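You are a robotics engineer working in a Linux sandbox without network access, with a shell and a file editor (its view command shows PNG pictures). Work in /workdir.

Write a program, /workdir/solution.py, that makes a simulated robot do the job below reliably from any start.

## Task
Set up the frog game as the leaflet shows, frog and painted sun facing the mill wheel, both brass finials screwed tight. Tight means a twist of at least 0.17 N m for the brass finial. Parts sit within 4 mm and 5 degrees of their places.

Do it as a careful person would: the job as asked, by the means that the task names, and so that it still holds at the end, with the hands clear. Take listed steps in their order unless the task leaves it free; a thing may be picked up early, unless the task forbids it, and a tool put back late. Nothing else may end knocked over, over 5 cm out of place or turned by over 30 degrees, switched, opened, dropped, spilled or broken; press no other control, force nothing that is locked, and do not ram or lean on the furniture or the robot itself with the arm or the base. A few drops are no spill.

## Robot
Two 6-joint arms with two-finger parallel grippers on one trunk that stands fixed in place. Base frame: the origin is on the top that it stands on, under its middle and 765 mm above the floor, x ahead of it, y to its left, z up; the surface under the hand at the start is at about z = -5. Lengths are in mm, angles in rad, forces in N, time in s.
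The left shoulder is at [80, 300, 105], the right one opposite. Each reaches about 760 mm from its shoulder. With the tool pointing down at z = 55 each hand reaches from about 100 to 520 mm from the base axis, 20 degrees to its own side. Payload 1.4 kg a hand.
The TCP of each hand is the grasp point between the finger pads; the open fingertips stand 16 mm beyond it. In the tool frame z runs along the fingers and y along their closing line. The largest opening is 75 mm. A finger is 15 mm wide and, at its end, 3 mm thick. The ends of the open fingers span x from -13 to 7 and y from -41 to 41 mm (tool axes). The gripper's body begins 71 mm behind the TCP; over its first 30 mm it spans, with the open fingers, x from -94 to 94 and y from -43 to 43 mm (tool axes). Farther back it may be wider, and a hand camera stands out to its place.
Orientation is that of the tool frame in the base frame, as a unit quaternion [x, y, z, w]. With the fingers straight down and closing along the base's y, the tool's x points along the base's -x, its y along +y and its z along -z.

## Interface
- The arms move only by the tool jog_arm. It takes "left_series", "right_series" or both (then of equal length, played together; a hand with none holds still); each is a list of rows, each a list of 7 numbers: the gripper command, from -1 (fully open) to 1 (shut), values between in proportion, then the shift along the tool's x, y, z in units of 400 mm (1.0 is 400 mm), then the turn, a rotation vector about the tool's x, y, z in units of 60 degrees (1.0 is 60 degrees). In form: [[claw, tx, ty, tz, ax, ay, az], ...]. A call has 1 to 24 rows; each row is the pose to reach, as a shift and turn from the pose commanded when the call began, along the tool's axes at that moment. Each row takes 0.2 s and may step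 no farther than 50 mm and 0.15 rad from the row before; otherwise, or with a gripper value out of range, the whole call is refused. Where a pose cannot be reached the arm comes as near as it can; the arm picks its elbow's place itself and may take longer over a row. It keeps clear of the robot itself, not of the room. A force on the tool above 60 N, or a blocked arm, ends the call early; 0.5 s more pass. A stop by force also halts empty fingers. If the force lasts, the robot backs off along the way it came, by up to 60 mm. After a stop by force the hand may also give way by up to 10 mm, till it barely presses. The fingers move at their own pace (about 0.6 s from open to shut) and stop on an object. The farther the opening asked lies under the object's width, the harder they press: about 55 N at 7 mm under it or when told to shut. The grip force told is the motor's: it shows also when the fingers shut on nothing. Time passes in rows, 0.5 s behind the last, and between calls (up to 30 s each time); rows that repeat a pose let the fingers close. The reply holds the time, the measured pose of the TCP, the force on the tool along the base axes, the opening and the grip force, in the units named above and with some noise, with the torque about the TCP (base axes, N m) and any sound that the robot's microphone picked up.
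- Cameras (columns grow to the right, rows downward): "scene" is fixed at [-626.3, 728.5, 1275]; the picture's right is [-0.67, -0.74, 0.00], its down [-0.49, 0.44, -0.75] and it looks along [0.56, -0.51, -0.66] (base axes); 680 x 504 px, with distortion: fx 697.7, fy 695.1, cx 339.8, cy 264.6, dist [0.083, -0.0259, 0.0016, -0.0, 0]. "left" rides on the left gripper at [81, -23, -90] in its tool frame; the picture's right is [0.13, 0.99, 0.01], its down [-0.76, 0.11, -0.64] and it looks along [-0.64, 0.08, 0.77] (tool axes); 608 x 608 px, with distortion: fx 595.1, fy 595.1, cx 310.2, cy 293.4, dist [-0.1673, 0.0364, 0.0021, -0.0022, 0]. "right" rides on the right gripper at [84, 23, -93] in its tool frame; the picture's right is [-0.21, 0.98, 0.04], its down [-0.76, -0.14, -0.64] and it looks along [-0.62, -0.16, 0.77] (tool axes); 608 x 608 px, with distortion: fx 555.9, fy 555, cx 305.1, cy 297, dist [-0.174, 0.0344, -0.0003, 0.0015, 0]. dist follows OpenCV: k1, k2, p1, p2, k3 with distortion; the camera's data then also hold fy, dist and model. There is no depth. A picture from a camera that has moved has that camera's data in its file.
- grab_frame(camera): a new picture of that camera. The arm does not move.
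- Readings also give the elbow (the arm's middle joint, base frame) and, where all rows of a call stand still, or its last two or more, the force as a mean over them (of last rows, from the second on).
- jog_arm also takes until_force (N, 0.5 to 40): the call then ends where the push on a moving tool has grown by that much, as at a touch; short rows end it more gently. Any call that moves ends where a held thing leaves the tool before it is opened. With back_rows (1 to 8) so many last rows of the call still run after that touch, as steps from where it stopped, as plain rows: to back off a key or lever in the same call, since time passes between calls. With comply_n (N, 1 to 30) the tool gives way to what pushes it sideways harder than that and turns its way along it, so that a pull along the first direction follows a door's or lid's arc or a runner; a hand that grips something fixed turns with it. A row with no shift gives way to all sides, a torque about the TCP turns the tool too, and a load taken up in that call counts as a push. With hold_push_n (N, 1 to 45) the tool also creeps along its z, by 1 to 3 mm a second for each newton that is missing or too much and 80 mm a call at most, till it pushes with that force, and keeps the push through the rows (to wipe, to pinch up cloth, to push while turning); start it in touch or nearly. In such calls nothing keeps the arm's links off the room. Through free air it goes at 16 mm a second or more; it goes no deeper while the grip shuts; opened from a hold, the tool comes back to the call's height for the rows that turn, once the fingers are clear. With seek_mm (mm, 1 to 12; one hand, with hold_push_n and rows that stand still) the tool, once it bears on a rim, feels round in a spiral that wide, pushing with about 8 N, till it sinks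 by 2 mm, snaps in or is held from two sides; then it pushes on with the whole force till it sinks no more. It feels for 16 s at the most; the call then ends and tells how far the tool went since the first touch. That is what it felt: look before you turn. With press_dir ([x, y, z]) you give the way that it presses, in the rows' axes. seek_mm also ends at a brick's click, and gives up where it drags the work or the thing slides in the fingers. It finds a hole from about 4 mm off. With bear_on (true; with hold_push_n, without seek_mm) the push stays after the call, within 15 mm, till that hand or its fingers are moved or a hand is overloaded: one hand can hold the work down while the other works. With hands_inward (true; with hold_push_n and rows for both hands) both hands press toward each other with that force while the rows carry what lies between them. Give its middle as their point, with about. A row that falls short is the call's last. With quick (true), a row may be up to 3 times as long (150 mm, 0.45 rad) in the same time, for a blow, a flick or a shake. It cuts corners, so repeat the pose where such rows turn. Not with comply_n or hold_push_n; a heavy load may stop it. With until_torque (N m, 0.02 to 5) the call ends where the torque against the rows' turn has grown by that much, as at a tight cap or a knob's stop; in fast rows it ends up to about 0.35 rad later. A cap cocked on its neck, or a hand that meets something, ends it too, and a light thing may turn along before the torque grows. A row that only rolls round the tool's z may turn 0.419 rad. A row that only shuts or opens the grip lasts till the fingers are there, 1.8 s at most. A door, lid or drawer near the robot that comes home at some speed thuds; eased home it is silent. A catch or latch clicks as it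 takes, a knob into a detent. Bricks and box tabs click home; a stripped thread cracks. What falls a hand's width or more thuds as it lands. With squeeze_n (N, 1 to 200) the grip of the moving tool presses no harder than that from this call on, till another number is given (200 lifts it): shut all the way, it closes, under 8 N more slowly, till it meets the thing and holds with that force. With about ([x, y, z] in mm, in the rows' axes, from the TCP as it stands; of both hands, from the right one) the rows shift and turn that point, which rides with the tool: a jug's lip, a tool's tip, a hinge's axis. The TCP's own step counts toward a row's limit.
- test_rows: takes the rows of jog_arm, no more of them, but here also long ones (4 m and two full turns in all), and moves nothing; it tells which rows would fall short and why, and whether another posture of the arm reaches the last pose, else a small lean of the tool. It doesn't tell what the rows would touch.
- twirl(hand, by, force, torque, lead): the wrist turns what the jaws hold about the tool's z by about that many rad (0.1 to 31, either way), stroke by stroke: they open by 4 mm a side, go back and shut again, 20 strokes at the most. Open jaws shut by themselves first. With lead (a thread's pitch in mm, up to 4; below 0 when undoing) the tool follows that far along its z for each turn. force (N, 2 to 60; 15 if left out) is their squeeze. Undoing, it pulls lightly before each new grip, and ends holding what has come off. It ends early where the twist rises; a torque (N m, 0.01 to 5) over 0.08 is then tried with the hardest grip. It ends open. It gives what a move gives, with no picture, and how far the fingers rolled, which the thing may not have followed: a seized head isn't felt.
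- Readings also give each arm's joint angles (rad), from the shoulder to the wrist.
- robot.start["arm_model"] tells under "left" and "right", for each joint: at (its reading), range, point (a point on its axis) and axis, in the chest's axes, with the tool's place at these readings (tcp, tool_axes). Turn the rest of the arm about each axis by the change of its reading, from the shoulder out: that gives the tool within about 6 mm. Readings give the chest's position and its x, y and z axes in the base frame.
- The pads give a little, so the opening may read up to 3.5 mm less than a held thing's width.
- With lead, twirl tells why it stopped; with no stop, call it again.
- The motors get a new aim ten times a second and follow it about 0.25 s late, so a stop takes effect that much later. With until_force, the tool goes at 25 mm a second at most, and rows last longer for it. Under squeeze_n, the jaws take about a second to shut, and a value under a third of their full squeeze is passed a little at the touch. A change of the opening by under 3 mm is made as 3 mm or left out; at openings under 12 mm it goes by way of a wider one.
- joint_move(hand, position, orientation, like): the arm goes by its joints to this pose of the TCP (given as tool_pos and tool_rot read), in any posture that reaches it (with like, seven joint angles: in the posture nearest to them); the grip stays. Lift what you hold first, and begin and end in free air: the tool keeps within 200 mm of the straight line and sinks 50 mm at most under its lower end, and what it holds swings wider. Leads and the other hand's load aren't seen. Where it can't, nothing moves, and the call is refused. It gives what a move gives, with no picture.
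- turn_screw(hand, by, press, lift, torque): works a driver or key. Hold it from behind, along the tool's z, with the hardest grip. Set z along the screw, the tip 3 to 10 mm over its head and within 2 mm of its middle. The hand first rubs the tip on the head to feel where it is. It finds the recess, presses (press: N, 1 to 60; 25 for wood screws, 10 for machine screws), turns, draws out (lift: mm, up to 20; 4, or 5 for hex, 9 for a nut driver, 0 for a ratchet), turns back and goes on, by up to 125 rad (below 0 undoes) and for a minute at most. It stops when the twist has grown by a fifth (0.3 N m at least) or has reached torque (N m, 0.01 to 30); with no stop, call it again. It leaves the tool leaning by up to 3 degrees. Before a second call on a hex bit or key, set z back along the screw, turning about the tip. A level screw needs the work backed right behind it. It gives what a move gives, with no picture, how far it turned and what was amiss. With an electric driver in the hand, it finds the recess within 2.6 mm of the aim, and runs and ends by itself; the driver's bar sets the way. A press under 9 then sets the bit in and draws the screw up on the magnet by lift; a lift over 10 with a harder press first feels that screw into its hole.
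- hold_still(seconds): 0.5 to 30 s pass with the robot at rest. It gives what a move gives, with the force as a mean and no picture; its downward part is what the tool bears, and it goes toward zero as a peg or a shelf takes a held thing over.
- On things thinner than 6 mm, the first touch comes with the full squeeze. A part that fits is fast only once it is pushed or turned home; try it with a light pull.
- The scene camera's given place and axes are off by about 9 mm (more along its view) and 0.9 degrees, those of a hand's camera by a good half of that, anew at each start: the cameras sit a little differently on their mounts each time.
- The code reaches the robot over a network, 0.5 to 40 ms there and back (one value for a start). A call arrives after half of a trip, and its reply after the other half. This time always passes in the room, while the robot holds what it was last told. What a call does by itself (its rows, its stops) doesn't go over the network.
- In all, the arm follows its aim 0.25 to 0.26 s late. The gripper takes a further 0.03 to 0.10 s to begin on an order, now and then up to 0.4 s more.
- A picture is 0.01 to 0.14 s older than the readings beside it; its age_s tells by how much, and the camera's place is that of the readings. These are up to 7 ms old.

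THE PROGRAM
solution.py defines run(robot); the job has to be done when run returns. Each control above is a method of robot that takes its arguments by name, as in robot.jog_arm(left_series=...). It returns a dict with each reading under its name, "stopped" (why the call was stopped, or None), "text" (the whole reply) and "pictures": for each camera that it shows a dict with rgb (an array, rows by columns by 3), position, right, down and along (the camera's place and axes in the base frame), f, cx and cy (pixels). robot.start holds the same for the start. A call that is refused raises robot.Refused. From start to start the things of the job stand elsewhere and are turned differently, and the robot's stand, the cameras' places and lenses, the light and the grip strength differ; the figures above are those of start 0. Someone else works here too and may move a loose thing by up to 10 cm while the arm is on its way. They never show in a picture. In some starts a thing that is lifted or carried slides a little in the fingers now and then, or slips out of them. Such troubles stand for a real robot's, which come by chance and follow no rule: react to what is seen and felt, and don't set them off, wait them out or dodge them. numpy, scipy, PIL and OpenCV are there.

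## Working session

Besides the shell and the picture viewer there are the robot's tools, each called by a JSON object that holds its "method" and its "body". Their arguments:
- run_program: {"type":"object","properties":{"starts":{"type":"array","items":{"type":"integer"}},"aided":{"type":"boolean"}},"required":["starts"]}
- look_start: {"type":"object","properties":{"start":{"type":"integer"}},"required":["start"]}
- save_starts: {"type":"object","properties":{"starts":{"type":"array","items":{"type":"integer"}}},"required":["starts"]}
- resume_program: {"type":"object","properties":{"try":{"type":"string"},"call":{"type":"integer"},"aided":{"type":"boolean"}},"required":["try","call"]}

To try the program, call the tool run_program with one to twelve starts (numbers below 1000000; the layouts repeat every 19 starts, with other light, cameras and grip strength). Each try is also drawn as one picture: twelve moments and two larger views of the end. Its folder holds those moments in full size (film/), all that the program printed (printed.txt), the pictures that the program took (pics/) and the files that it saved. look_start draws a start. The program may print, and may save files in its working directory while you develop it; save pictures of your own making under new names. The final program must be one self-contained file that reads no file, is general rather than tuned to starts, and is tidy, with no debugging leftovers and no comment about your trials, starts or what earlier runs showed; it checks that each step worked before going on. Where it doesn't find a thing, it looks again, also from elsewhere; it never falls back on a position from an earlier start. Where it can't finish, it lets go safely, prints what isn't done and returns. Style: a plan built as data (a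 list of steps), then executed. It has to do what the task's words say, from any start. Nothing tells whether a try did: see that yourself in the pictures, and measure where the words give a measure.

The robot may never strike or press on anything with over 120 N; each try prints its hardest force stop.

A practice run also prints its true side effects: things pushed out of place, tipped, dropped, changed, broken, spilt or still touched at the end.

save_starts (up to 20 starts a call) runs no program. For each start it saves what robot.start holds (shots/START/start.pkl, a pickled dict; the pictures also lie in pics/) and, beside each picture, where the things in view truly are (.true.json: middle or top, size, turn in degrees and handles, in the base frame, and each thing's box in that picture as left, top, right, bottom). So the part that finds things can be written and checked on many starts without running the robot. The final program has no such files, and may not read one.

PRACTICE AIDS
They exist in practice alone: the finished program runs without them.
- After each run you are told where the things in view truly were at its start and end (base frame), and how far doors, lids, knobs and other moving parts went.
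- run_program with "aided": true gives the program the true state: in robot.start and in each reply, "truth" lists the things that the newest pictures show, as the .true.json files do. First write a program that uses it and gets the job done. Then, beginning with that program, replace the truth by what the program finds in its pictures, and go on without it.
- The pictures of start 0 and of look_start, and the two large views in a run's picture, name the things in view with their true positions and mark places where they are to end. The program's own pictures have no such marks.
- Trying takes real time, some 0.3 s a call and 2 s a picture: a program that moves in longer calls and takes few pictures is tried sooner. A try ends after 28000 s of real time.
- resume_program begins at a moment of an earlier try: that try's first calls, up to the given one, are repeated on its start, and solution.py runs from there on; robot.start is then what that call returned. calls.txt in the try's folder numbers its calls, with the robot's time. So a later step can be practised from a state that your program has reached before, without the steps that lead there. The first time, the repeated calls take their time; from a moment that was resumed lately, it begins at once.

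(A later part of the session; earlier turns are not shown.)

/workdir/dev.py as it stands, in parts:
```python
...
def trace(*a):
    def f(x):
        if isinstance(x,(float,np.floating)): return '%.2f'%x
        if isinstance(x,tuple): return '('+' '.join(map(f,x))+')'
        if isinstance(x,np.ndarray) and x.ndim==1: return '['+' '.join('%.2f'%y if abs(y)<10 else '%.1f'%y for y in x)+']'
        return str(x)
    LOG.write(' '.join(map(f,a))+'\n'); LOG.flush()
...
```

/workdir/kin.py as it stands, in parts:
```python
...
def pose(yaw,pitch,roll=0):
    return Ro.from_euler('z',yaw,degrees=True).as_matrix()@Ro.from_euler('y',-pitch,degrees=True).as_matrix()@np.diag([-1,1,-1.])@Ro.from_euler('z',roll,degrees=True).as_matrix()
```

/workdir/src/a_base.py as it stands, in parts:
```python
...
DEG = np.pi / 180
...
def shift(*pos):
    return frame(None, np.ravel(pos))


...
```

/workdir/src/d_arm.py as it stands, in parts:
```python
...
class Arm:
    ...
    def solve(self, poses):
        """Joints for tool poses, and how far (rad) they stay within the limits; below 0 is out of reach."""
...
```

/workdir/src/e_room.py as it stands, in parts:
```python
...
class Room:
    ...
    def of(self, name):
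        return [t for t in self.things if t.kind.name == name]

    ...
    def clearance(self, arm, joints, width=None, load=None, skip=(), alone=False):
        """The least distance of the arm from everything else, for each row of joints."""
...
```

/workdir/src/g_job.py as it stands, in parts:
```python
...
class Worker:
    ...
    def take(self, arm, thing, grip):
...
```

```bash
cd /workdir; cat src/g_job.py dev.py b.sh
```

```text
# ---------------------------------------------------------------- the work

class Lost(Trouble):
    """A part is not where it was thought to be."""


def spread(mm, degrees):
    return np.diag(np.r_[np.broadcast_to(mm, 3), np.broadcast_to(degrees, 3) * DEG])


class Worker:
    """Looks at things, takes them and seats them."""

    def __init__(self, robot):
        self.robot = robot
        self.right, self.left = self.arms = Arm(robot, "right"), Arm(robot, "left")
        self.room = Room(self.arms)
        self.cabinet = None

    # ------------------------------------------------------------ moving

    def travel(self, arm, joints):
        arm.droop = np.zeros(6)
        for _ in range(3):
            path = self.room.route(arm, joints) or self.room.route(arm, joints, 7.0)
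            if path is None:
                break
            arm.follow(path, 30.0 if arm.load else 45.0)
            if not arm.cut_short or (arm.load and arm.width < 2):
                return
            trace('travel cut short', arm.name, arm.text)
        raise Trouble(f"the {arm.name} arm finds no way")

    def travel_to(self, arm, tool):
        joints, room = arm.solve(tool)
        if room < 0:
            raise Trouble(f"a place is out of the {arm.name} arm's reach")
        self.travel(arm, joints)

    def line(self, arm, tool, pace=12.0, **options):
        joints, room = arm.straight(tool)
        if room < -0.01:
            raise Trouble(f"a place is out of the {arm.name} arm's reach")
        return arm.follow(joints, pace, **options)

    def visit(self, arm, options, costs):
        """Goes to the cheapest of several rows of joints that the arm finds a way to."""
        for k in np.argsort(costs)[:6]:
            try:
                self.travel(arm, options[k])
                return k
            except Trouble:
                continue
        raise Trouble(f"the {arm.name} arm finds no place to look from")

    # ------------------------------------------------------------ seeing

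    def screens(self, skip=()):
        return [(t.kind.solid, t.pose, 0.7) for t in self.room.things if t not in skip]

    def picture(self, arm):
        view = arm.picture()
        for other in self.arms:
            if other.load:
                other.load[0].pose = other.tool @ other.load[1]
            if other is not arm:
                view.screens.append((gripper_solid(round(other.width)), other.tool, 3.0))
        keep_view(view)
        return view

    def register(self, view, rough=False):
        """Finds the cabinet in a view.  Gives whether it was found."""
        cabinet, eye = self.cabinet.pose, view.pose[:3, 3]
        points, bare = apply(cabinet, CABINET_EDGES[0]), np.ones(len(CABINET_EDGES[0]), bool)
        for solid, pose, margin in view.screens + self.screens([self.cabinet]):
            bare[bare] = ~solid.hides(apply(inv(pose), points[bare]), apply(inv(pose), eye), 1.5)
        seen = inv(view.pose) @ cabinet
        if rough:
            fits = [fit_cabinet(view, s, (10, 6, 4, 3, 2, 2)) for s in guess_cabinet(view, seen) + [seen]]
        else:
            fits = [fit_cabinet(view, seen, reaches, (2.5, 0.5 * DEG), bare) for reaches in ((14, 9, 5, 3, 2, 2), (5, 3, 2))]
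        seen, agree, shown = max(fits, key=lambda f: f[1])
        trace('   register', view.arm.name, int(agree), shown, (inv(cabinet) @ view.pose @ seen)[:3, 3])
        if agree > (150 if rough else 35) and agree > (0.35 if rough else 0.45) * shown:
            view.on_cabinet = inv(seen)
        return view.on_cabinet is not None

    def look(self, arm, point, distance, before=(), skip=(), steep=0.5):
        """Takes a picture of a point, from a side unlike those of the views `before`."""
        options, costs = [], []
        for farther in (1, 1.35, 1.8):
            joints, sides, hidden = self.room.vantages(arm, point, distance * farther, skip, steep)
            cost = 0.3 * effort(joints, arm.joints) + 5 * hidden + 1.2 * farther
            for view in before:
                cost += 3 * np.exp(-(np.linalg.norm(sides - unit(view.pose[:3, 3] - point), axis=1) / 0.7) ** 2)
            options.append(joints)
            costs.append(cost)
        self.visit(arm, np.vstack(options), np.concatenate(costs))
        return self.picture(arm)

    def find_cabinet(self):
        """Looks over the table, first where the scene camera shows green, till the cabinet's top shows."""
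        arm, level = self.right, CABINET_HEIGHT - 5
        hint = green_patch(View(self.robot.start["pictures"]["scene"]), level)
        ahead = [np.array([arm.base[0] + 360, arm.base[1] + aside, level]) for aside in (0, 150, -150, 300)]
        views = []
        for point in ahead if hint is None else [hint, hint] + ahead:
            views.append(self.look(arm, point, 380, views[-1:]))
            middle = green_patch(views[-1], level)
            self.cabinet = Thing(KINDS["cabinet"], shift(point if middle is None else middle))
            if self.register(views[-1], rough=True):
                seen = views[-1].pose @ inv(views[-1].on_cabinet)
                self.cabinet.pose = shift(*seen[:2, 3], level) @ turn(Z, heading(seen))
                self.room.things = [self.cabinet]
                return
        raise Trouble("the cabinet is not to be seen")

    def calibrate(self):
        """Finds the cabinet, and learns the arms' errors from many views of it."""
        room, views = self.room, []
        known = room.zones + [(np.eye(4), np.array(b)) for b in BEYOND_RACK]
        for arm in self.arms:
            arm.follow([arm.joints - [0, 0.35, 0, 0, 0, 0]])
        room.zones = known + [(np.eye(4), np.array(b)) for b in UNSEEN_TABLE]
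        self.find_cabinet()
        middle = self.cabinet.pose[:3, 3]
        room.zones = known + [(shift(*middle[:2], 0), np.array(b)) for b in UNSEEN]
        for arm, count in ((self.left, 9), (self.right, 14)):
            options = np.vstack([room.vantages(arm, middle + [dx, dy, 0], far, [self.cabinet], 0.42)[0]
                                 for dx, dy, far in ((0, 0, 230), (-30, 0, 330), (0, 40 * arm.side, 420))])
            own = []
            for _ in range(count):
                apart = np.linalg.norm(options[:, None] - [v.joints for v in own], axis=2).min(1) if own else 0
                self.visit(arm, options, 0.35 * effort(options, arm.joints) - apart)
                own.append(self.picture(arm))
                self.register(own[-1], rough=True)
            sight_fingers(arm, own)
            views += [v for v in own if v.on_cabinet is not None]
            self.stand_by(arm)
        self.cabinet.pose = calibrate(self.arms, views, self.cabinet.pose)
        room.table = self.cabinet.pose[2, 3] - CABINET_HEIGHT
        trace('calibrated', len(views), np.array([np.linalg.norm((inv(self.cabinet.pose) @ v.arm.forward(v.arm.true_joints(v.joints, v.lash)) @ v.arm.mount @ inv(v.on_cabinet))[:3, 3]) for v in views]))
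        trace(*[(a.offset / DEG, a.sag / DEG, a.backlash / DEG, a.mount[:3, 3] - a.finger_mount[:3, 3], a.base - a.told_base) for a in self.arms])
        room.zones = known

    def stand_by(self, arm):
        self.travel_to(arm, shift(190, 290 * arm.side, 260) @ tool_rot(-0.2 * arm.side, 0.7))

    def examine(self, arm, thing):
        """Finds a thing's exact pose in close views from several sides."""
        views = []
        for _ in range(3):
            views.append(self.look(arm, thing.middle, 150 + 1.2 * thing.kind.solid.radius, views, [thing]))
        fit = refit(views, thing, self.screens([thing]))
        trace('examine', thing.kind.name, fit.score, fit.shown, gap(fit.pose, thing.pose), fit.slips.ravel())
        if fit.score < 0.3:
            raise Lost(f"the {thing.kind.name} is not where it was")
        thing.pose = fit.pose

    # ------------------------------------------------------------ taking and seating

    def take(self, arm, thing, grip):
        kind = thing.kind
        tool, width = kind.grips[grip], kind.widths[grip]
        arm.set_width(width + GRIP_SPARE)
        self.travel_to(arm, thing.pose @ tool @ shift(0, 0, -APPROACH))
        arm.shake(thing.pose @ tool @ shift(0, 0, -APPROACH))
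        fit = fit_solid([self.picture(arm)], kind.solid, thing.pose, spread(0.8, 0.7), self.screens([thing]), wobble=0.1)
        trace('take', kind.name, width, fit.score, fit.shown, (inv(thing.pose @ tool) @ fit.pose @ tool)[:3, 3])
        if fit.score < 0.25:
            raise Lost(f"the {kind.name} is not where it was")
        thing.pose = fit.pose
        self.line(arm, thing.pose @ tool)
        before = inv(arm.tool) @ thing.pose
        arm.grip(0, squeeze_n=200)
        trace('  shut', arm.width, (inv(thing.pose @ tool) @ arm.tool)[:3, 3], rotvec(inv(thing.pose @ tool) @ arm.tool) / DEG)
        held = inv(tool)
        held[[0, 2], 3] = before[[0, 2], 3]
        arm.load = (thing, held)
        self.line(arm, shift(0, 0, min(kind.depth, 30) + 8) @ arm.tool, 8.0)
        trace('  lifted', arm.width, arm.droop / DEG, arm.force, arm.torque)
        if arm.width < width - 5:
            arm.load = None
            raise Lost(f"the {kind.name} is not in the fingers")

    def sight_load(self, arm):
        """Measures how the held thing sits in the fingers.  Gives the view."""
        (thing, held), view = arm.load, self.picture(arm)
        rot = held[:3, :3].T
        doubt = np.block([[rot, np.cross(inv(held)[:3, 3], rot.T).T], [np.zeros((3, 3)), rot]]) @ spread((2, 0.5, 2), (1, 4, 1))
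        fit = max((fit_solid([view], thing.kind.solid, arm.tool @ held, doubt, self.screens([thing]), reaches, 0.05)
                   for reaches in ((16, 11, 8, 5, 3, 2, 2), (6, 4, 3, 2, 2))), key=lambda f: f.score)
        trace('  load', thing.kind.name, fit.score, fit.shown, (inv(arm.tool) @ fit.pose @ inv(held))[:3, 3], rotvec(inv(arm.tool) @ fit.pose @ inv(held)) / DEG)
        arm.load = (thing, inv(arm.tool) @ fit.pose)
        return view

    def anchored(self, views):
        """The views that show the cabinet, with their cameras placed by it."""
        views = [v for v in views if self.register(v)]
        for view in views:
            moved = self.cabinet.pose @ view.on_cabinet @ inv(view.pose)
            view.pose = moved @ view.pose
            view.screens[0] = (view.screens[0][0], moved @ view.screens[0][1], 1.0)
        return views

    def locate_load(self, arm, views, held, span):
        """The pose on the tool that puts the held thing where the views show it against the cabinet."""
        thing, views = arm.load[0], self.anchored(views)
        fit = find_solid(views, thing.kind.solid, arm.tool @ held, span, spread(span / 2, span / 5), self.screens([thing]), 0.1)
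        trace('  locate', len(views), fit.score, fit.shown, fit.pose[:3, 3] - (arm.tool @ held)[:3, 3], rotvec(fit.pose @ inv(arm.tool @ held)) / DEG, fit.slips.ravel(), *[unit(v.pose[:3, 3] - fit.pose[:3, 3]) for v in views] * (span > 2))
        keep_fit(views, thing.kind.name, fit)
        return inv(arm.tool) @ fit.pose

    def let_go(self, arm, width):
        thing, held = arm.load
        arm.relax()
        thing.pose, arm.load = arm.tool @ held, None
        arm.grip(width + GRIP_SPARE)
        self.line(arm, arm.tool @ shift(0, 0, -APPROACH))

    def set_down(self, arm, pose):
        thing, width = arm.load[0], arm.width
        self.travel_to(arm, shift(0, 0, 20) @ pose @ inv(arm.load[1]))
        self.sight_load(arm)
        self.line(arm, shift(0, 0, 4) @ pose @ inv(arm.load[1]), 6.0)
        arm.settle(shift(0, 0, 4) @ pose @ inv(arm.load[1]), 1.0, 2)
        self.line(arm, shift(0, 0, -3) @ pose @ inv(arm.load[1]), 3.0)
        trace('  set down', (inv(pose) @ arm.tool @ arm.load[1])[:3, 3], arm.strain / DEG)
        self.let_go(arm, width)

    def enter(self, arm, goal):
        """Finds the seat's mouth with the held thing.  Gives how the thing sits on the tool."""
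        depth = arm.load[0].kind.depth
        tip = np.array([0, 0, -depth])
        self.travel_to(arm, shift(0, 0, depth + 12) @ goal @ inv(arm.load[1]))
        views = [self.sight_load(arm)]
        views = views * self.register(views[0])
        while len(views) < 2:
            views.append(self.look(self.left, apply(goal, 15 * Z), 260, views, [self.cabinet], 0.25))
        held = self.locate_load(arm, views, arm.load[1], 6.0)
        for attempt in range(6):
            self.line(arm, shift(0, 0, depth + 6) @ goal @ inv(held), 5.0)
            for _ in range(4):
                arm.settle(shift(0, 0, depth + 6) @ goal @ inv(held), apply(held, tip), 0.7, 3)
                held = self.locate_load(arm, [self.picture(a) for a in {v.arm for v in views}], held, 1.0)
                off = apply(arm.tool @ held, tip) - apply(goal, tip)
                trace('  hover', off, rotvec(inv(goal) @ arm.tool @ held) / DEG)
                if np.hypot(*off[:2]) < 0.6:
                    break
            for height in (3, 1, -2, -6):
                self.line(arm, shift(0, 0, depth + height) @ goal @ inv(held), 2.0)
                arm.trim(shift(0, 0, depth + height) @ goal @ inv(held), apply(held, tip), np.array([0.5, 0.5, 0.5]) * (height > 0))
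                off = apply(arm.tool @ held, tip) - apply(goal, tip)
                trace('  down', height, off - depth * Z, rotvec(inv(goal) @ arm.tool @ held) / DEG, arm.force)
            if off[2] < depth - 3:
                return held
        raise Trouble("no way in")

    def seat(self, arm, goal):
        thing, width = arm.load[0], arm.width
        held = self.enter(arm, goal)
        self.lower(arm, goal, held)
        self.let_go(arm, width)

    def lower(self, arm, goal, held):
        height, stuck = (inv(goal) @ arm.tool @ held)[2, 3], 0
        while height > 0.7 and stuck < 4:
            aim = shift(0, 0, max(height - 7, -2)) @ goal @ inv(held)
            if stuck:
                arm.shake(aim, 1.0, ((arm.tool @ held)[:3, 3], -2.0 * stuck * Z))
            else:
                self.line(arm, aim, 4.0)
            off = inv(goal) @ arm.tool @ held
            trace('  lower', stuck, off[:3, 3], rotvec(off) / DEG, arm.force, arm.torque)
            height, stuck = off[2, 3], stuck + 1 if off[2, 3] > height - 2.5 else 0
        return height


BEYOND_RACK = [[(470, 150, -20), (900, 900, 240)], [(290, 330, -20), (900, 900, 390)]]
UNSEEN_TABLE = [[(-100, -900, -20), (900, -400, 90)], [(200, -400, -20), (900, 230, 90)],
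                [(170, -200, -20), (900, 220, 155)], [(510, -900, -20), (900, 900, 290)]]
UNSEEN = [[(-450, -650, 0), (250, -140, 90)], [(-260, 130, 0), (100, 410, 155)], [(140, -450, 0), (400, 30, 290)]]


def refit(views, thing, screens):
    return max((fit_solid(views, thing.kind.solid, thing.pose @ twist(v), spread(4, 4), screens, reaches)
                for v, reaches in (([0] * 6, (20, 14, 10, 7, 5, 3, 2, 2)), ([0] * 6, (9, 6, 4, 3, 2, 2)))),
               key=lambda f: f.score)

import pickle, time
np.set_printoptions(precision=2, suppress=True, linewidth=200)
def truth_of(reply):
    T={}
    for t in reply.get('truth',[]): T.setdefault(t['name'].split()[-1],[]).append(t)
    return T
def dump(name,views,**kw):
    out=[]
    for v in views:
        d={k:x for k,x in v.__dict__.items() if k not in('cache','arm','screens')}; d['hand']=v.arm.name if v.arm else None; out.append(d)
    pickle.dump((out,kw),open(name,'wb'))
def undump(name):
    out,kw=pickle.load(open(name,'rb')); V=[]
    for d in out:
        v=View.__new__(View); v.__dict__.update(d); v.cache={}; v.arm=None; v.screens=[]; V.append(v)
    return V,kw
def truth_things(T,W=np.eye(4)):
    "rough poses from the truth lists (tilted things are guessed)"
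    out=[]
    for name,K in KINDS.items():
        for t in T.get(name,[]):
            if name=='board': continue
            yaw=t['yaw']+{'bridge':0,'panel':180}.get(name,90); rest=K.rests[0]
            if name=='bridge': rest=turn(X,np.pi/2) if t['tilt']>45 else np.eye(4)
            elif name in('wheel','panel','fence','cabinet') or t['tilt']<20: rest=np.eye(4)
            else: rest=min(K.rests,key=lambda r:abs(np.arccos(r[2,2])/DEG-t['tilt']))
            rot=frame((turn(Z,yaw*DEG)@rest)[:3,:3]); P=shift(t['centre'])@rot@shift(-K.solid.middle)
            if t['tilt']>20 and name!='wheel': P[2,3]+=t['foot_top_z'][0]-apply(P,K.solid.corners)[:,2].min()
            out.append(Thing(K,W@P))
    return out
def saved_truth(s):
    import json; T={}
    for c in ('scene','left','right'):
        for t in json.load(open(f'/workdir/shots/{s}/pics/000_{c}.true.json'))['things']:
            L=T.setdefault(t['name'].split()[-1],[])
            if all(x['centre']!=t['centre'] for x in L): L.append(t)
    return T
SEATS=[('frog',shift(0,0,0)),('fork',shift(-85,27,0)),('fork',shift(-85,-27,0)),('wheel',shift(-85,0,25)),
  ('bridge',shift(-85,80,0)@turn(Z,np.pi/2)),('bridge',shift(-85,-80,0)@turn(Z,np.pi/2)),('post',shift(110,125,0)),('post',shift(110,-125,0)),
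  ('panel',shift(110,0,0)@turn(Z,np.pi/2)),('fence',shift(-30,125,0)),('fence',shift(-30,-125,0)),('finial',shift(110,125,100)),('finial',shift(110,-125,100))]
def truth_room(arms,T,W=np.eye(4)):
    room=Room(arms); room.things=truth_things(T,W); cab=room.of('cabinet')[0].pose; room.table=cab[2,3]-62
    room.things.append(Thing(KINDS['board'],cab@shift(-85,-280,-62+BOARD)))
    room.zones.append((cab@shift(223,-201,-62+133)@turn(Y,20*DEG),np.array([(-8,-195,-145),(30,195,145)])))
    return room,cab
KEPT=[];FITS=[];STRAIN=[]
def trace(*a):
    def f(x):
        if isinstance(x,(float,np.floating)): return '%.2f'%x
        if isinstance(x,tuple): return '('+' '.join(map(f,x))+')'
        if isinstance(x,np.ndarray) and x.ndim==1: return '['+' '.join('%.2f'%y if abs(y)<10 else '%.1f'%y for y in x)+']'
        return str(x)
    LOG.write(' '.join(map(f,a))+'\n'); LOG.flush()
import sys
LOG=sys.stdout
def keep_view(v): v.n=len(KEPT); v.mount=v.arm.mount; KEPT.append(v); [setattr(x,'cache',{}) for x in KEPT[-30:-29]]
def keep_fit(views,name,fit): FITS.append(([v.n for v in views],name,fit.pose,fit.slips,fit.score))
def keep_strain(arm): STRAIN.append((arm.name,arm.joints,arm.strain,arm.force,arm.torque))
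ARMKEYS=('offset','sag','backlash','base','mount','told_mount','finger_mount','lash','claw','commanded')
def save_state(w,name):
    pickle.dump(dict(arms={a.name:{k:getattr(a,k) for k in ARMKEYS} for a in w.arms},things=[(t.kind.name,t.pose,t.seat) for t in w.room.things],zones=w.room.zones,table=w.room.table,
      loads={a.name:(w.room.things.index(a.load[0]),a.load[1]) for a in w.arms if a.load}),open(name,'wb'))
    trace('STATE',name,'time',w.robot.hold_still(seconds=.5)['time_s'])
def load_state(w,name):
    s=pickle.load(open(name,'rb'))
    for a in w.arms: a.__dict__.update(s['arms'][a.name]); a.motors=None; a.note(w.robot.start)
    w.room.things=[Thing(KINDS[n],p,q) for n,p,q in s['things']]; w.room.zones=s['zones']; w.room.table=s['table']; w.cabinet=w.room.of('cabinet')[0]
    for a in w.arms:
        if a.name in s['loads']: i,h=s['loads'][a.name]; a.load=(w.room.things[i],h)
def truth_start(robot):
    w=Worker(robot); T=truth_of(robot.start)
    w.calibrate(); cab=w.cabinet.pose; c=T['cabinet'][0]
    W=cab@inv(shift(*c['centre'][:2],c['foot_top_z'][1])@turn(Z,(c['yaw']+90)*DEG))
    room,_=truth_room(w.arms,T,W); room.things=[t for t in room.things if t.kind.name!='cabinet']+[w.cabinet]; w.room=room
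    room.zones.append((np.eye(4),np.array([(470,130,0),(800,600,240)]))); room.zones.append((np.eye(4),np.array([(280,330,0),(800,600,390)])))
    return w
def run(robot):
    global LOG
    import traceback
    LOG=open('log.txt','w')
    try: main(robot)
    except Exception: trace(traceback.format_exc()); print(traceback.format_exc()[-600:])
    if KEPT: dump('views.pkl',KEPT[-60:],fits=FITS)
def resumed(robot,name):
    robot.start['pictures']=pickle.load(open('/workdir/shots/0/start.pkl','rb'))['pictures']
    w=Worker(robot); load_state(w,'/workdir/runs/'+name); return w
cd /workdir; cat src/[a-x]_*.py dev.py $1 > solution.py; python3 -m py_compile solution.py
```

```bash
cd /workdir; cat ex6.py ex7.py ex8.py ex9.py ex10.py; cat lib.py crops.py vw.py tr.py
```

```text
def main(robot):
    import os
    print(os.getcwd(),os.path.exists('/workdir/dev.py'))
    w=truth_start(robot); R,L=w.arms; cab=w.cabinet.pose; save_state(w,'s0.pkl'); rec=[]; rng=np.random.default_rng(0)
    for P in (cab@shift(-110,0,110)@tool_rot(0,.2),cab@shift(-30,0,120)@tool_rot(0,.7,1.4)):
        w.travel_to(R,P); C=R.commanded
        steps=[(0,y,0) for y in np.r_[np.arange(0,5,.7),np.arange(5,-5,-.7),np.arange(-5,0,.7)]]+list(rng.normal(size=(22,3))*1.5)
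        for d in steps:
            r=R.send([shift(d)@C]); v=w.picture(R); w.register(v)
            rec.append((d,R.commanded,R.read,np.array(r['right_joint angles']),R.motors,R.lash,R.forward(R.true_joints(R.motors,0))@R.mount,v.on_cabinet,R.force,R.torque))
    pickle.dump((rec,cab,R.mount),open('rec.pkl','wb')); KEPT.clear()
def main(robot):
    w=resumed(robot,'014_start0/s0.pkl'); R,L=w.arms; cab=w.cabinet.pose; room=w.room; rec=[]
    for name,seat in SEATS[6:8]:
        th=[t for t in room.of(name) if t.seat is None][0]; K=th.kind; goals=np.array([cab@seat@t for t in K.twins])
        trace('=====',name); w.stand_by(L)
        w.examine(R,th); g,P,done=room.next_grip(R,th,goals,K.depth+12); w.take(R,th,g)
        width=R.width
        for k in range(3):
            held=w.enter(R,P); w.lower(R,P,held)
            if k<2: w.line(R,shift(0,0,40)@P@inv(held),6)
        C=R.commanded; q=R.motors_at(C)
        for j in range(6):
            for s in (1,-1):
                R.send([R.reading_at(q+s*np.eye(6)[j]*[1.2,1.2,1.2,3,3,3][j]*DEG)]); rec.append((j,R.motors_at(R.commanded)-R.motors,R.jacobian(R.tool[:3,3])@np.r_[R.force/1000,R.torque]*[1,1,1,1,1,1]))
                trace('kp',j,rec[-1][1]/DEG,rec[-1][2])
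        R.send([C]); w.lower(R,P,held)
        w.let_go(R,width); th.seat=seat; th.pose=P
    w.stand_by(L); w.stand_by(R); save_state(w,'s1.pkl'); pickle.dump(rec,open('rec.pkl','wb'))
def main(robot):
    w=resumed(robot,'017_start0/s1.pkl'); R,L=w.arms; cab=w.cabinet.pose; room=w.room
    th=room.of('panel')[0]; th.pose=th.pose@turn(Z,np.pi); K=th.kind
    w.examine(R,th)
    M=np.array([0,0,117.]); opts=[(abs(l)+.4*abs(t),l,t,about(M,turn(X,l*DEG))@g[0]) for l in range(-40,41,2) for t in range(-40,41,5) for g in pinches([M],Y,6,-Z,[t])]
    G=th.pose@np.array([o[3] for o in opts]); m=R.solve(np.array([G,G@shift(0,0,-30),shift(0,0,25)@G]))[1].min(0)
    k=np.where(m>.06,[o[0] for o in opts],1e3).argmin(); trace('pick',opts[k][:3],m[k]); g=opts[k][3]
    w.travel_to(L,shift(150,470,260)@tool_rot(1.1,.7)); R.set_width(30); trace(room.clearance(R,R.solve(th.pose@g@shift(0,0,-30))[0],30)); w.travel_to(R,th.pose@g@shift(0,0,-30)); R.shake(th.pose@g@shift(0,0,-30))
    fit=fit_solid([w.picture(R)],K.solid,th.pose,spread(.8,.5),w.screens([th]),wobble=.1); trace('take',fit.score,fit.pose[:3,3]-th.pose[:3,3]); th.pose=fit.pose
    w.line(R,th.pose@g); trace('at',(inv(th.pose@g)@R.tool)[:3,3])
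    r=R.grip(0,squeeze_n=200); trace('shut',R.width,r['right_gripper_force'],r['time_s']); r=R.grip(0); trace('shut',R.width,r['right_gripper_force'],r['time_s']); w.picture(R)
    r=w.line(R,shift(0,0,25)@th.pose@g,5); trace('lifted',R.width,r['right_gripper_force']); w.picture(R)
    r=R.grip(0,squeeze_n=200); trace('firm',R.width,r['right_gripper_force']); w.picture(R)
    R.load=(th,inv(about(M,turn(X,-opts[k][1]*DEG))@g)); w.sight_load(R)
    save_state(w,'s2.pkl')
    seat=cab@SEATS[8][1]; held=R.load[1]
    def leaning(theta,h): return seat@shift(0,0,h)@turn(X,-theta)
    lam=next(l for l in np.arange(0,50)*DEG if R.solve(leaning(l,114)@inv(held))[1]>.06); trace('lam',lam/DEG)
    w.travel_to(R,leaning(lam,112)@inv(held)); views=[w.sight_load(R)]; views=views*w.register(views[0])
    for k in range(2): views.append(w.look(L,apply(cab,[90,40,60]),330,views,[w.cabinet],.25))
    held=w.locate_load(R,views,R.load[1],6)
    for p in room.of('post'):
        f=find_solid(w.anchored(views),p.kind.solid,p.pose,1,spread((.3,.3,.1),(.1,.1,1.5)),w.screens([p]),.1); trace('post',f.score,f.shown,(inv(cab)@f.pose)[:3,3],rotvec(f.pose@inv(p.pose))/DEG)
    for k in range(3):
        R.settle(leaning(lam,107)@inv(held),held[:3,3],.7,3); held=w.locate_load(R,[w.picture(R),w.picture(L)],held,1.5)
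        off=inv(leaning(lam,107))@R.tool@held; trace('hover',off[:3,3],rotvec(off)/DEG)
        if abs(off[0,3])<.5: break
    save_state(w,'s3.pkl'); pickle.dump((held,lam,R.droop),open('s3b.pkl','wb'))
SQ=4
def main(robot):
    w=resumed(robot,'021_start0/s3.pkl'); R,L=w.arms; cab=w.cabinet.pose; room=w.room
    held,lam,R.droop=pickle.load(open('/workdir/runs/021_start0/s3b.pkl','rb')); seat=cab@SEATS[8][1]; th=R.load[0]; M=np.array([0,0,117.])
    def leaning(theta,h): return seat@shift(0,0,h)@turn(X,-theta)
    def tool(theta,h):
        c=np.array([leaning(theta,h)@about(M,turn(X,-l*DEG))@inv(held) for l in np.arange(0,55,.5)]); k=(R.solve(c)[1]>.05).argmax(); return c[k],k/2
    def see(tag,theta,h,r):
        V=w.anchored([w.picture(R),w.picture(L)])
        f=max((find_solid(V,th.kind.solid,leaning(theta+d*DEG,hh),6,spread(3,3),w.screens([th])) for d in(-5,0,5) for hh in (h,h-10,0)),key=lambda f:f.score); o=inv(seat)@f.pose
        trace(tag,theta/DEG,h,'|',f.score,o[:3,3],rotvec(o)/DEG,'w',R.width,r['right_gripper_force'],'tcp',(inv(f.pose)@R.tool)[:3,3],R.force,[l for l in r['text'].split('\n') if 'sound' in l or 'hear' in l],r['stopped'])
    for h in (103,99,95,92):
        r=w.line(R,leaning(lam,h)@inv(held),2); trace(h,(inv(seat)@R.tool@held)[:3,3])
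    see('down',lam,95,r)
    r=R.shake(leaning(lam,92)@inv(held)); see('shaken',lam,95,r)
    r=R.grip(0,squeeze_n=SQ); see('eased',lam,95,r)
    for stage in ([(20,93),(16,93)],[(12,92),(8,90)],[(5,88),(2,84)],[(0,78),(0,70)],[(0,60),(0,50),(0,40)],[(0,30),(0,20),(0,10)],[(0,3),(0,-3)]):
        T=[tool(t*DEG,h) for t,h in stage]; r=R.follow(R.solve([t[0] for t in T])[0],3.); see('lean%.0f'%T[-1][1],stage[-1][0]*DEG,stage[-1][1],r)
    w.let_go(R,14); see('end',0,0,r); th.pose=seat; th.seat=SEATS[8][1]; w.travel_to(L,shift(150,470,260)@tool_rot(1.1,.7)); save_state(w,'s4.pkl')
def main(robot):
    w=resumed(robot,'017_start0/s1.pkl'); R,L=w.arms; cab=w.cabinet.pose; room=w.room
    th=min(room.of('finial'),key=lambda t:t.pose[0,3]); K=th.kind; goal=cab@SEATS[11][1]
    w.examine(R,th)
    az=lambda p:np.arctan2(*(p[:2,3]-R.base[:2])[::-1])
    G=lambda yaw:shift(0,0,20)@tool_rot(yaw,45*DEG)@shift(0,0,-PAD)
    th.pose=shift(th.pose[:3,3]); goal=shift(goal[:3,3])
    K.grips[0]=G(az(th.pose)); trace(room.clearance(R,R.solve(th.pose@K.grips[0])[0],37,skip=[th]),R.solve(th.pose@K.grips[0]@shift(0,0,-36)))
    if R.solve(th.pose@K.grips[0]@shift(0,0,-36))[1]<0:
        th=max(room.of('finial'),key=lambda t:t.pose[0,3]); w.examine(R,th); th.pose=shift(th.pose[:3,3]); K.grips[0]=G(az(th.pose)); trace(room.clearance(R,R.solve(th.pose@K.grips[0])[0],37,skip=[th]))
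    a0=az(th.pose); w.take(R,th,0)
    ys=np.arange(-90,91,2)*DEG+az(goal); ok=R.solve(np.array([shift(0,0,9)@goal@G(y) for y in ys]))[1]>.08; lo,hi=ys[ok][[0,-1]]; trace('range',(lo-az(goal))/DEG,(hi-az(goal))/DEG)
    P=goal@turn(Z,hi-a0); w.travel_to(R,shift(0,0,22)@P@inv(R.load[1])); views=[w.sight_load(R)]; views=views*w.register(views[0])
    for k in range(2): views.append(w.look(L,apply(goal,[-20,-10,-40]),260,views,[w.cabinet,*room.of('post')],.25))
    held=w.locate_load(R,views,R.load[1],6)
    for k in range(4):
        R.settle(shift(0,0,15)@P@inv(held),held[:3,3],.7,3); held=w.locate_load(R,[w.picture(R),w.picture(L)],held,1.)
        off=inv(goal)@R.tool@held; trace('hover',off[:3,3],off[:2,2]/DEG)
        if np.hypot(*off[:2,3])<.6: break
    def see(tag,r):
        V=w.anchored([w.picture(L)]); w.picture(R)
        f=max((fit_solid(V,K.solid,goal@shift(0,0,h),spread((.5,.5,2),(2,2,.1)),w.screens([th]),wobble=.1) for h in (0,3,6,9)),key=lambda f:f.score); o=inv(goal)@f.pose
        trace(tag,f.score,o[:3,3],o[:2,2]/DEG,'pad',apply(inv(goal)@R.tool,PAD*Z),'lag',rotvec(R.commanded@inv(R.read))/DEG,'w',R.width,r['right_gripper_force'],R.torque,[l for l in r['text'].split('\n') if 'sound' in l or 'hear' in l],r['stopped'])
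        return o[2,3]
    for h in (12,10,7,4):
        r=w.line(R,shift(0,0,h)@P@inv(held),2); R.trim(shift(0,0,h)@P@inv(held),held[:3,3],np.full(3,.5*(h>9))); trace(h,(inv(goal)@R.tool@held)[:3,3])
    h=see('on',r); save_state(w,'s5.pkl'); pickle.dump((held,P,lo,hi,R.droop),open('s5b.pkl','wb'))
    T=lambda h,a:shift(0,0,h)@P@turn(Z,a)@inv(held); A=np.linspace(0,lo-hi,40)
    for stroke in range(16):
        R.grip(0,squeeze_n=8)
        r=R.follow(R.solve([T(h-3,a) for a in A])[0],30.); see('turned',r)
        R.grip(34); r=R.follow(R.solve([T(h-.5,a) for a in A[::-1]])[0],44.); h=see(' back',r)
    save_state(w,'s6.pkl')
import glob
exec(''.join(open(f).read() for f in sorted(glob.glob('/workdir/src/[a-x]_*.py')))+open('/workdir/dev.py').read())
class Fake:
    def __init__(s,n): s.start=pickle.load(open(f'/workdir/shots/{n}/start.pkl','rb'))
from lib import *
def crop(v,c,rad,size=300,gamma=.8):
    u=v.project(np.array(c,float)); d=np.linalg.norm(np.array(c)-v.pose[:3,3]); r=rad*v.focal[0]/d
    up=v.project(np.array(c,float)+Z*10)-u; a=np.arctan2(up[1],up[0])+np.pi/2
    s=2*r/size; M=np.array([[s*np.cos(a),-s*np.sin(a),0],[s*np.sin(a),s*np.cos(a),0]]); M[:,2]=u-M[:,:2]@[size/2,size/2]
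    im=cv2.warpAffine(v.rgb[...,::-1].copy(),M,(size,size),flags=cv2.INTER_CUBIC|cv2.WARP_INVERSE_MAP)
    Mi=cv2.invertAffineTransform(M)
    return (255*(im/255.)**gamma).astype(np.uint8),lambda uv:uv@Mi[:,:2].T+Mi[:,2]
def sheet(ims,cols,name='v/a.png'):
    ims=list(ims)
    while len(ims)%cols: ims.append(ims[0]*0)
    cv2.imwrite(name,np.vstack([np.hstack(ims[i:i+cols]) for i in range(0,len(ims),cols)]))
from mfit import *
V,kw=undump(f'runs/{sys.argv[1]}/views.pkl'); size=int(sys.argv[2]); ims=[]
for i in map(int,sys.argv[3:]):
    v=V[i]; up=(inv(v.pose)[:3,:3]@Z)[:2]; k=int(round(np.arctan2(up[0],-up[1])/(np.pi/2)))%4
    ims.append(cv2.resize(np.rot90(v.rgb[...,::-1],k).copy(),(size,size),interpolation=cv2.INTER_AREA))
sheet(ims,min(len(ims),1500//size))
import json,sys
for s in sys.argv[1:]:
    T={}
    for c in ('scene','left','right'):
        for t in json.load(open(f'shots/{s}/pics/000_{c}.true.json'))['things']:
            T[(t['name'],tuple(t['centre']))]=t
    print(s,'; '.join('%s(%d,%d,%d y%d t%d)'%(t['name'].split()[-1],*t['centre'],t.get('yaw',0),t.get('tilt',0)) for k,t in sorted(T.items())))
```

View /workdir/start0/pics/000_scene.png

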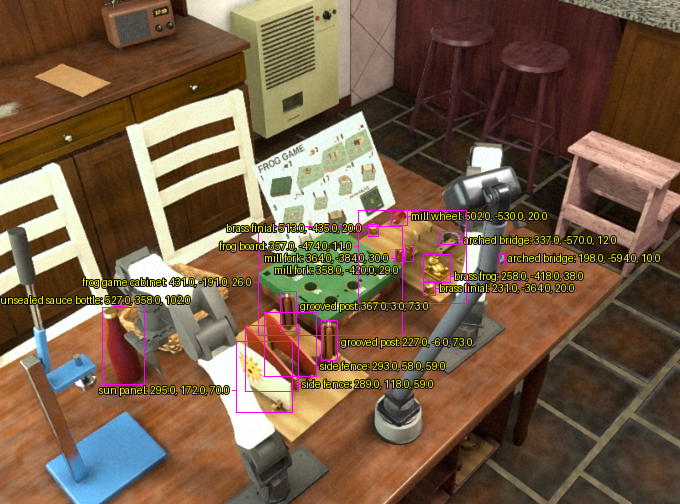

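```bash
cd /workdir; python3 - <<'E'
s=open('src/g_job.py').read()
s=s.replace("trace('travel cut short', arm.name, arm.text)","trace('travel cut short', arm.name, [l[:200] for l in arm.text.split('\\n') if 'reach' in l or 'topped' in l])")
open('src/g_job.py','w').write(s)
s=open('ex10.py').read()
s=s.replace("th=min(room.of('finial'),key=lambda t:t.pose[0,3])","th=max(room.of('finial'),key=lambda t:t.pose[0,3])")
a=s.index("    if R.solve(th.pose@K.grips[0]@shift(0,0,-36))[1]<0:"); b=s.index("    a0=az(")
s=s[:a]+s[b:]
open('ex10.py','w').write(s)
E
sh b.sh ex10.py; cat ex10.py | head -12
```

```text
def main(robot):
    w=resumed(robot,'017_start0/s1.pkl'); R,L=w.arms; cab=w.cabinet.pose; room=w.room
    th=max(room.of('finial'),key=lambda t:t.pose[0,3]); K=th.kind; goal=cab@SEATS[11][1]
    w.examine(R,th)
    az=lambda p:np.arctan2(*(p[:2,3]-R.base[:2])[::-1])
    G=lambda yaw:shift(0,0,20)@tool_rot(yaw,45*DEG)@shift(0,0,-PAD)
    th.pose=shift(th.pose[:3,3]); goal=shift(goal[:3,3])
    K.grips[0]=G(az(th.pose)); trace(room.clearance(R,R.solve(th.pose@K.grips[0])[0],37,skip=[th]),R.solve(th.pose@K.grips[0]@shift(0,0,-36)))
    a0=az(th.pose); w.take(R,th,0)
    ys=np.arange(-90,91,2)*DEG+az(goal); ok=R.solve(np.array([shift(0,0,9)@goal@G(y) for y in ys]))[1]>.08; lo,hi=ys[ok][[0,-1]]; trace('range',(lo-az(goal))/DEG,(hi-az(goal))/DEG)
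    P=goal@turn(Z,hi-a0); w.travel_to(R,shift(0,0,22)@P@inv(R.load[1])); views=[w.sight_load(R)]; views=views*w.register(views[0])
    for k in range(2): views.append(w.look(L,apply(goal,[-20,-10,-40]),260,views,[w.cabinet,*room.of('post')],.25))
```

{"method": "resume_program", "body": {"try": "017_start0", "call": 290, "aided": true}}

```text
start 0: the program ran to its end; ended at 466 s after 13 calls; force stops 0; side effects: sp fork0 is still touched; picture: runs/024_start0/film.png
truly, at the start (base frame, mm): frog game cabinet middle [431.0, -191.0, 26.0], turned -88.0 degrees; grooved post middle [227.0, -6.0, 73.0], turned 91.0 degrees; side fence middle [289.0, 118.0, 59.0], turned -86.0 degrees; mill fork middle [364.0, -384.0, 30.0], turned -88.0 degrees; arched bridge middle [198.0, -594.0, 10.0], turned -136.0 degrees; grooved post middle [367.0, 3.0, 73.0], turned 94.0 degrees; side fence middle [293.0, 58.0, 59.0], turned -86.0 degrees; mill fork middle [358.0, -420.0, 29.0], turned 8.0 degrees; arched bridge middle [337.0, -570.0, 12.0], turned 53.0 degrees; sun panel middle [295.0, 172.0, 70.0], turned -171.0 degrees; mill wheel middle [502.0, -530.0, 20.0], turned -81.0 degrees; brass frog middle [258.0, -418.0, 38.0], turned 92.0 degrees; brass finial middle [513.0, -435.0, 20.0], turned 106.0 degrees; brass finial middle [231.0, -364.0, 20.0], turned 125.0 degrees; unsealed sauce bottle middle [527.0, 358.0, 102.0], turned 55.0 degrees; frog board middle [357.0, -474.0, 11.0], turned -88.0 degrees
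truly, at the end (base frame, mm): frog game cabinet middle [431.0, -191.0, 26.0], turned -88.0 degrees; grooved post middle [536.0, -62.0, 97.0], turned 3.0 degrees; side fence middle [289.0, 118.0, 59.0], turned -86.0 degrees; mill fork middle [365.0, -385.0, 30.0], turned -90.0 degrees; arched bridge middle [198.0, -594.0, 10.0], turned -136.0 degrees; grooved post middle [546.0, -311.0, 97.0], turned 92.0 degrees; side fence middle [293.0, 58.0, 59.0], turned -86.0 degrees; mill fork middle [358.0, -420.0, 29.0], turned 8.0 degrees; arched bridge middle [338.0, -571.0, 12.0], turned 53.0 degrees; sun panel middle [295.0, 172.0, 70.0], turned -171.0 degrees; mill wheel middle [502.0, -530.0, 20.0], turned -81.0 degrees; brass frog middle [258.0, -418.0, 38.0], turned 92.0 degrees; brass finial middle [550.0, -436.0, 8.0], turned 93.0 degrees; brass finial middle [231.0, -364.0, 20.0], turned 125.0 degrees; frog board middle [358.0, -475.0, 11.0], turned -88.0 degrees; frog game leaflet middle [664.0, -382.0, 128.0], turned -88.0 degrees
truly, parts that move: capper bell slides from 0 (shut) to 20 (open) mm: -0 at the start, -0 to -0 on the way, -0 at the end
Traceback (most recent call last):
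  File "solution.py", line 1581, in run
    try: main(robot)
         ~~~~^^^^^^^
  File "solution.py", line 1595, in main
    a0=az(th.pose); w.take(R,th,0)
                    ~~~~~~^^^^^^^^
  File "solution.py", line 1395, in take
    raise Lost(f"the {kind.name} is not in the fingers")
<run_path>.Lost: the finial is not in the fingers
```

```bash
cd /workdir; cat runs/024_start0/log.txt | cut -c1-250 | head -20; tail -14 runs/024_start0/calls.txt | cut -c1-200; python3 vw.py 024_start0 500 0 1 2 3
```

```text
examine finial 0.61 450.99 (5.71 0.04) [1.01 2.67 0.16 -0.08 -1.18 -0.82]
[-7.13] ([-0.30 0.20 2.05 0.11 -0.00 -0.00] 1.00)
take finial 25 0.60 166.96 [-0.16 0.71 -0.84]
  shut 0.00 [14.8 2.10 -5.11] [-0.54 3.37 0.25]
  lifted 0.00 [0.00 0.00 0.00 0.00 0.00 0.00] [-0.10 -0.30 -0.70] [0.01 -0.07 0.00]
Traceback (most recent call last):
  File "solution.py", line 1581, in run
    try: main(robot)
         ~~~~^^^^^^^
  File "solution.py", line 1595, in main
    a0=az(th.pose); w.take(R,th,0)
                    ~~~~~~^^^^^^^^
  File "solution.py", line 1395, in take
    raise Lost(f"the {kind.name} is not in the fingers")
<run_path>.Lost: the finial is not in the fingers

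290 438.6 s hold_still
291 441.2 s jog_arm
292 441.3 s grab_frame
293 446.0 s jog_arm
294 446.1 s grab_frame
295 450.7 s jog_arm
296 455.1 s jog_arm
297 455.1 s grab_frame
298 459.8 s jog_arm
299 462.3 s jog_arm
300 462.4 s grab_frame
301 463.7 s jog_arm
302 464.7 s jog_arm
303 466.0 s jog_arm
```

View /workdir/v/a.png

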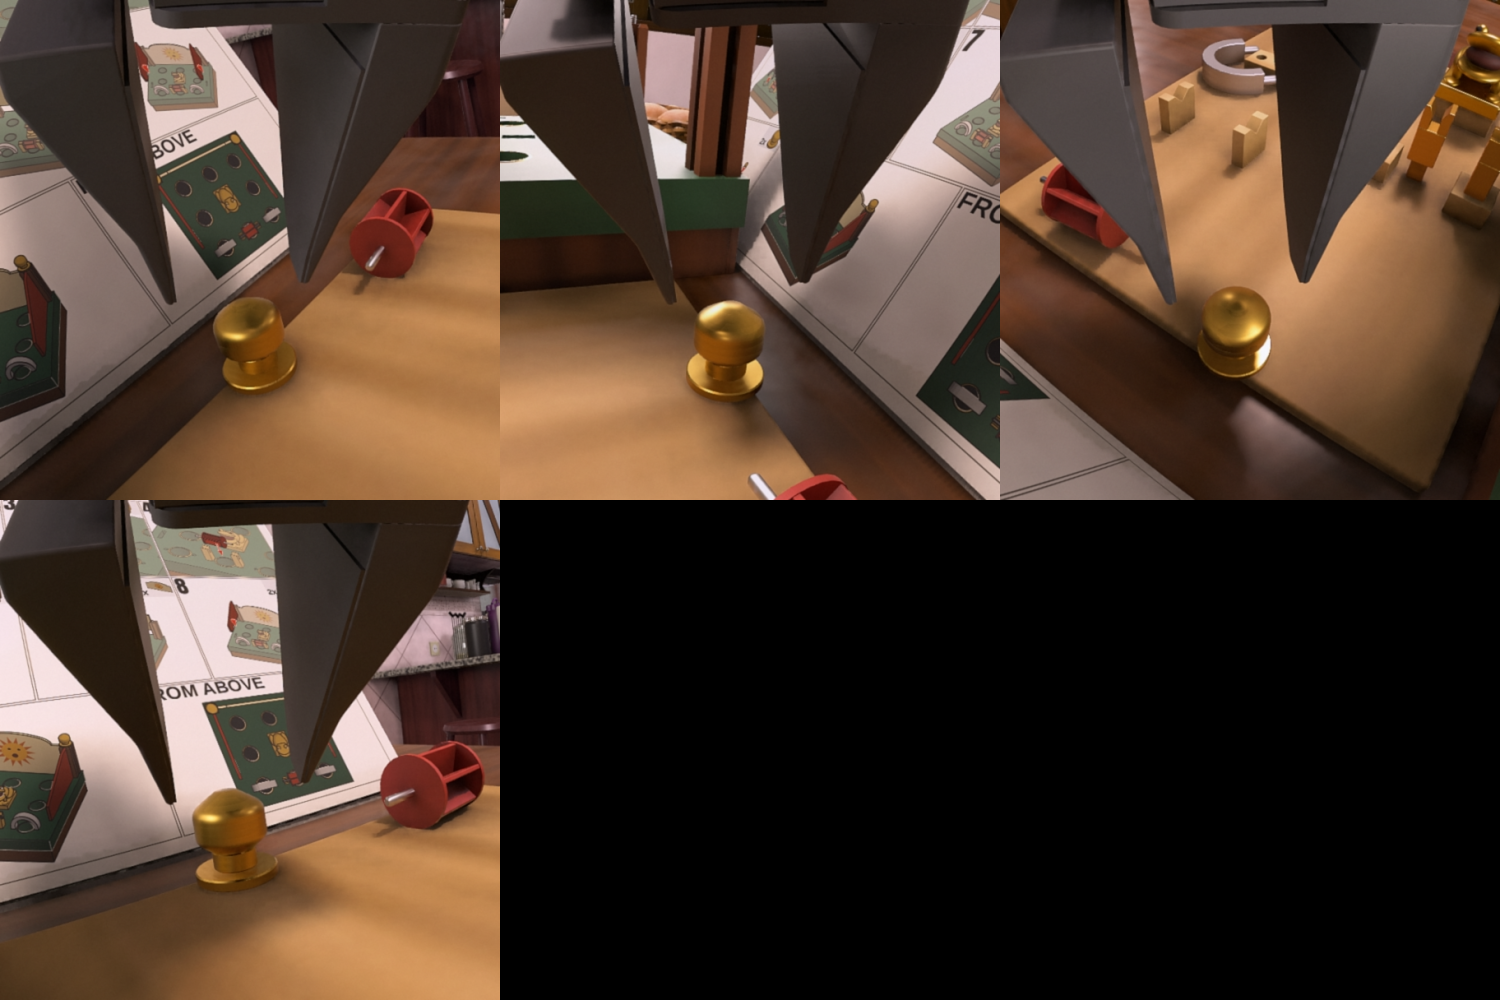

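View /workdir/runs/024_start0/film.png

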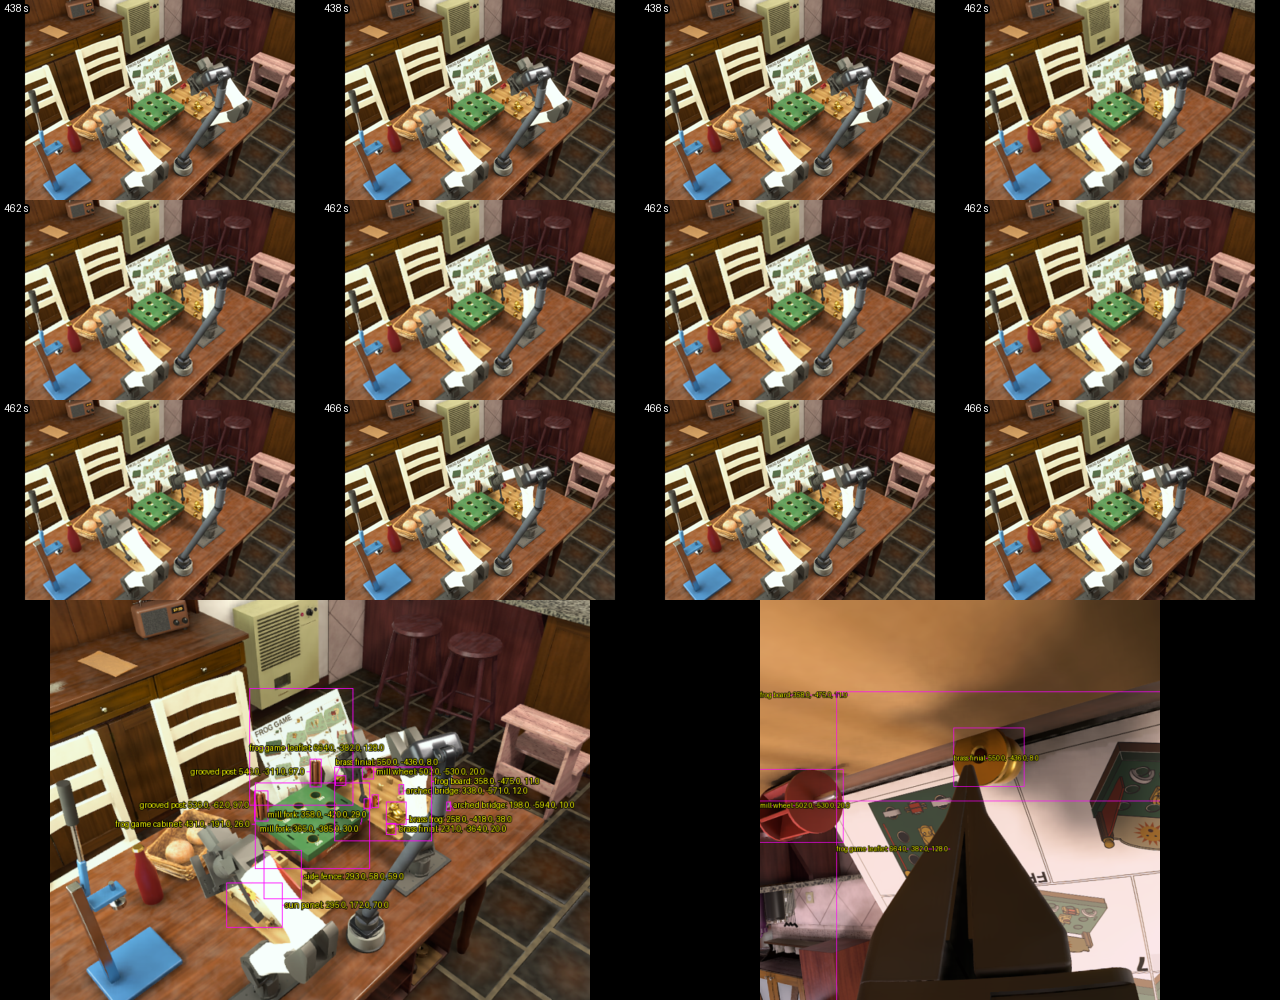

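```bash
cd /workdir; python3 - <<'E'
s=open('ex10.py').read()
a=s.index("    K.grips[0]=G(az(th.pose));"); b=s.index("    ys=np.arange")
s=s[:a]+"""    ys=np.arange(-90,91,5)*DEG+az(th.pose); J,m=R.solve(np.array([th.pose@G(y) for y in ys])); c=room.clearance(R,J,37,skip=[th]); c2=room.clearance(R,R.solve(np.array([th.pose@G(y)@shift(0,0,-36) for y in ys]))[0],37,skip=[th]); trace(c,c2,m)
    a0=ys[np.where(m>.1,np.minimum(c,c2).clip(None,8)+m,-99).argmax()]; K.grips[0]=G(a0); w.take(R,th,0)
"""+s[b:]
open('ex10.py','w').write(s)
E
sh b.sh ex10.py
```

```text
(no output)
```

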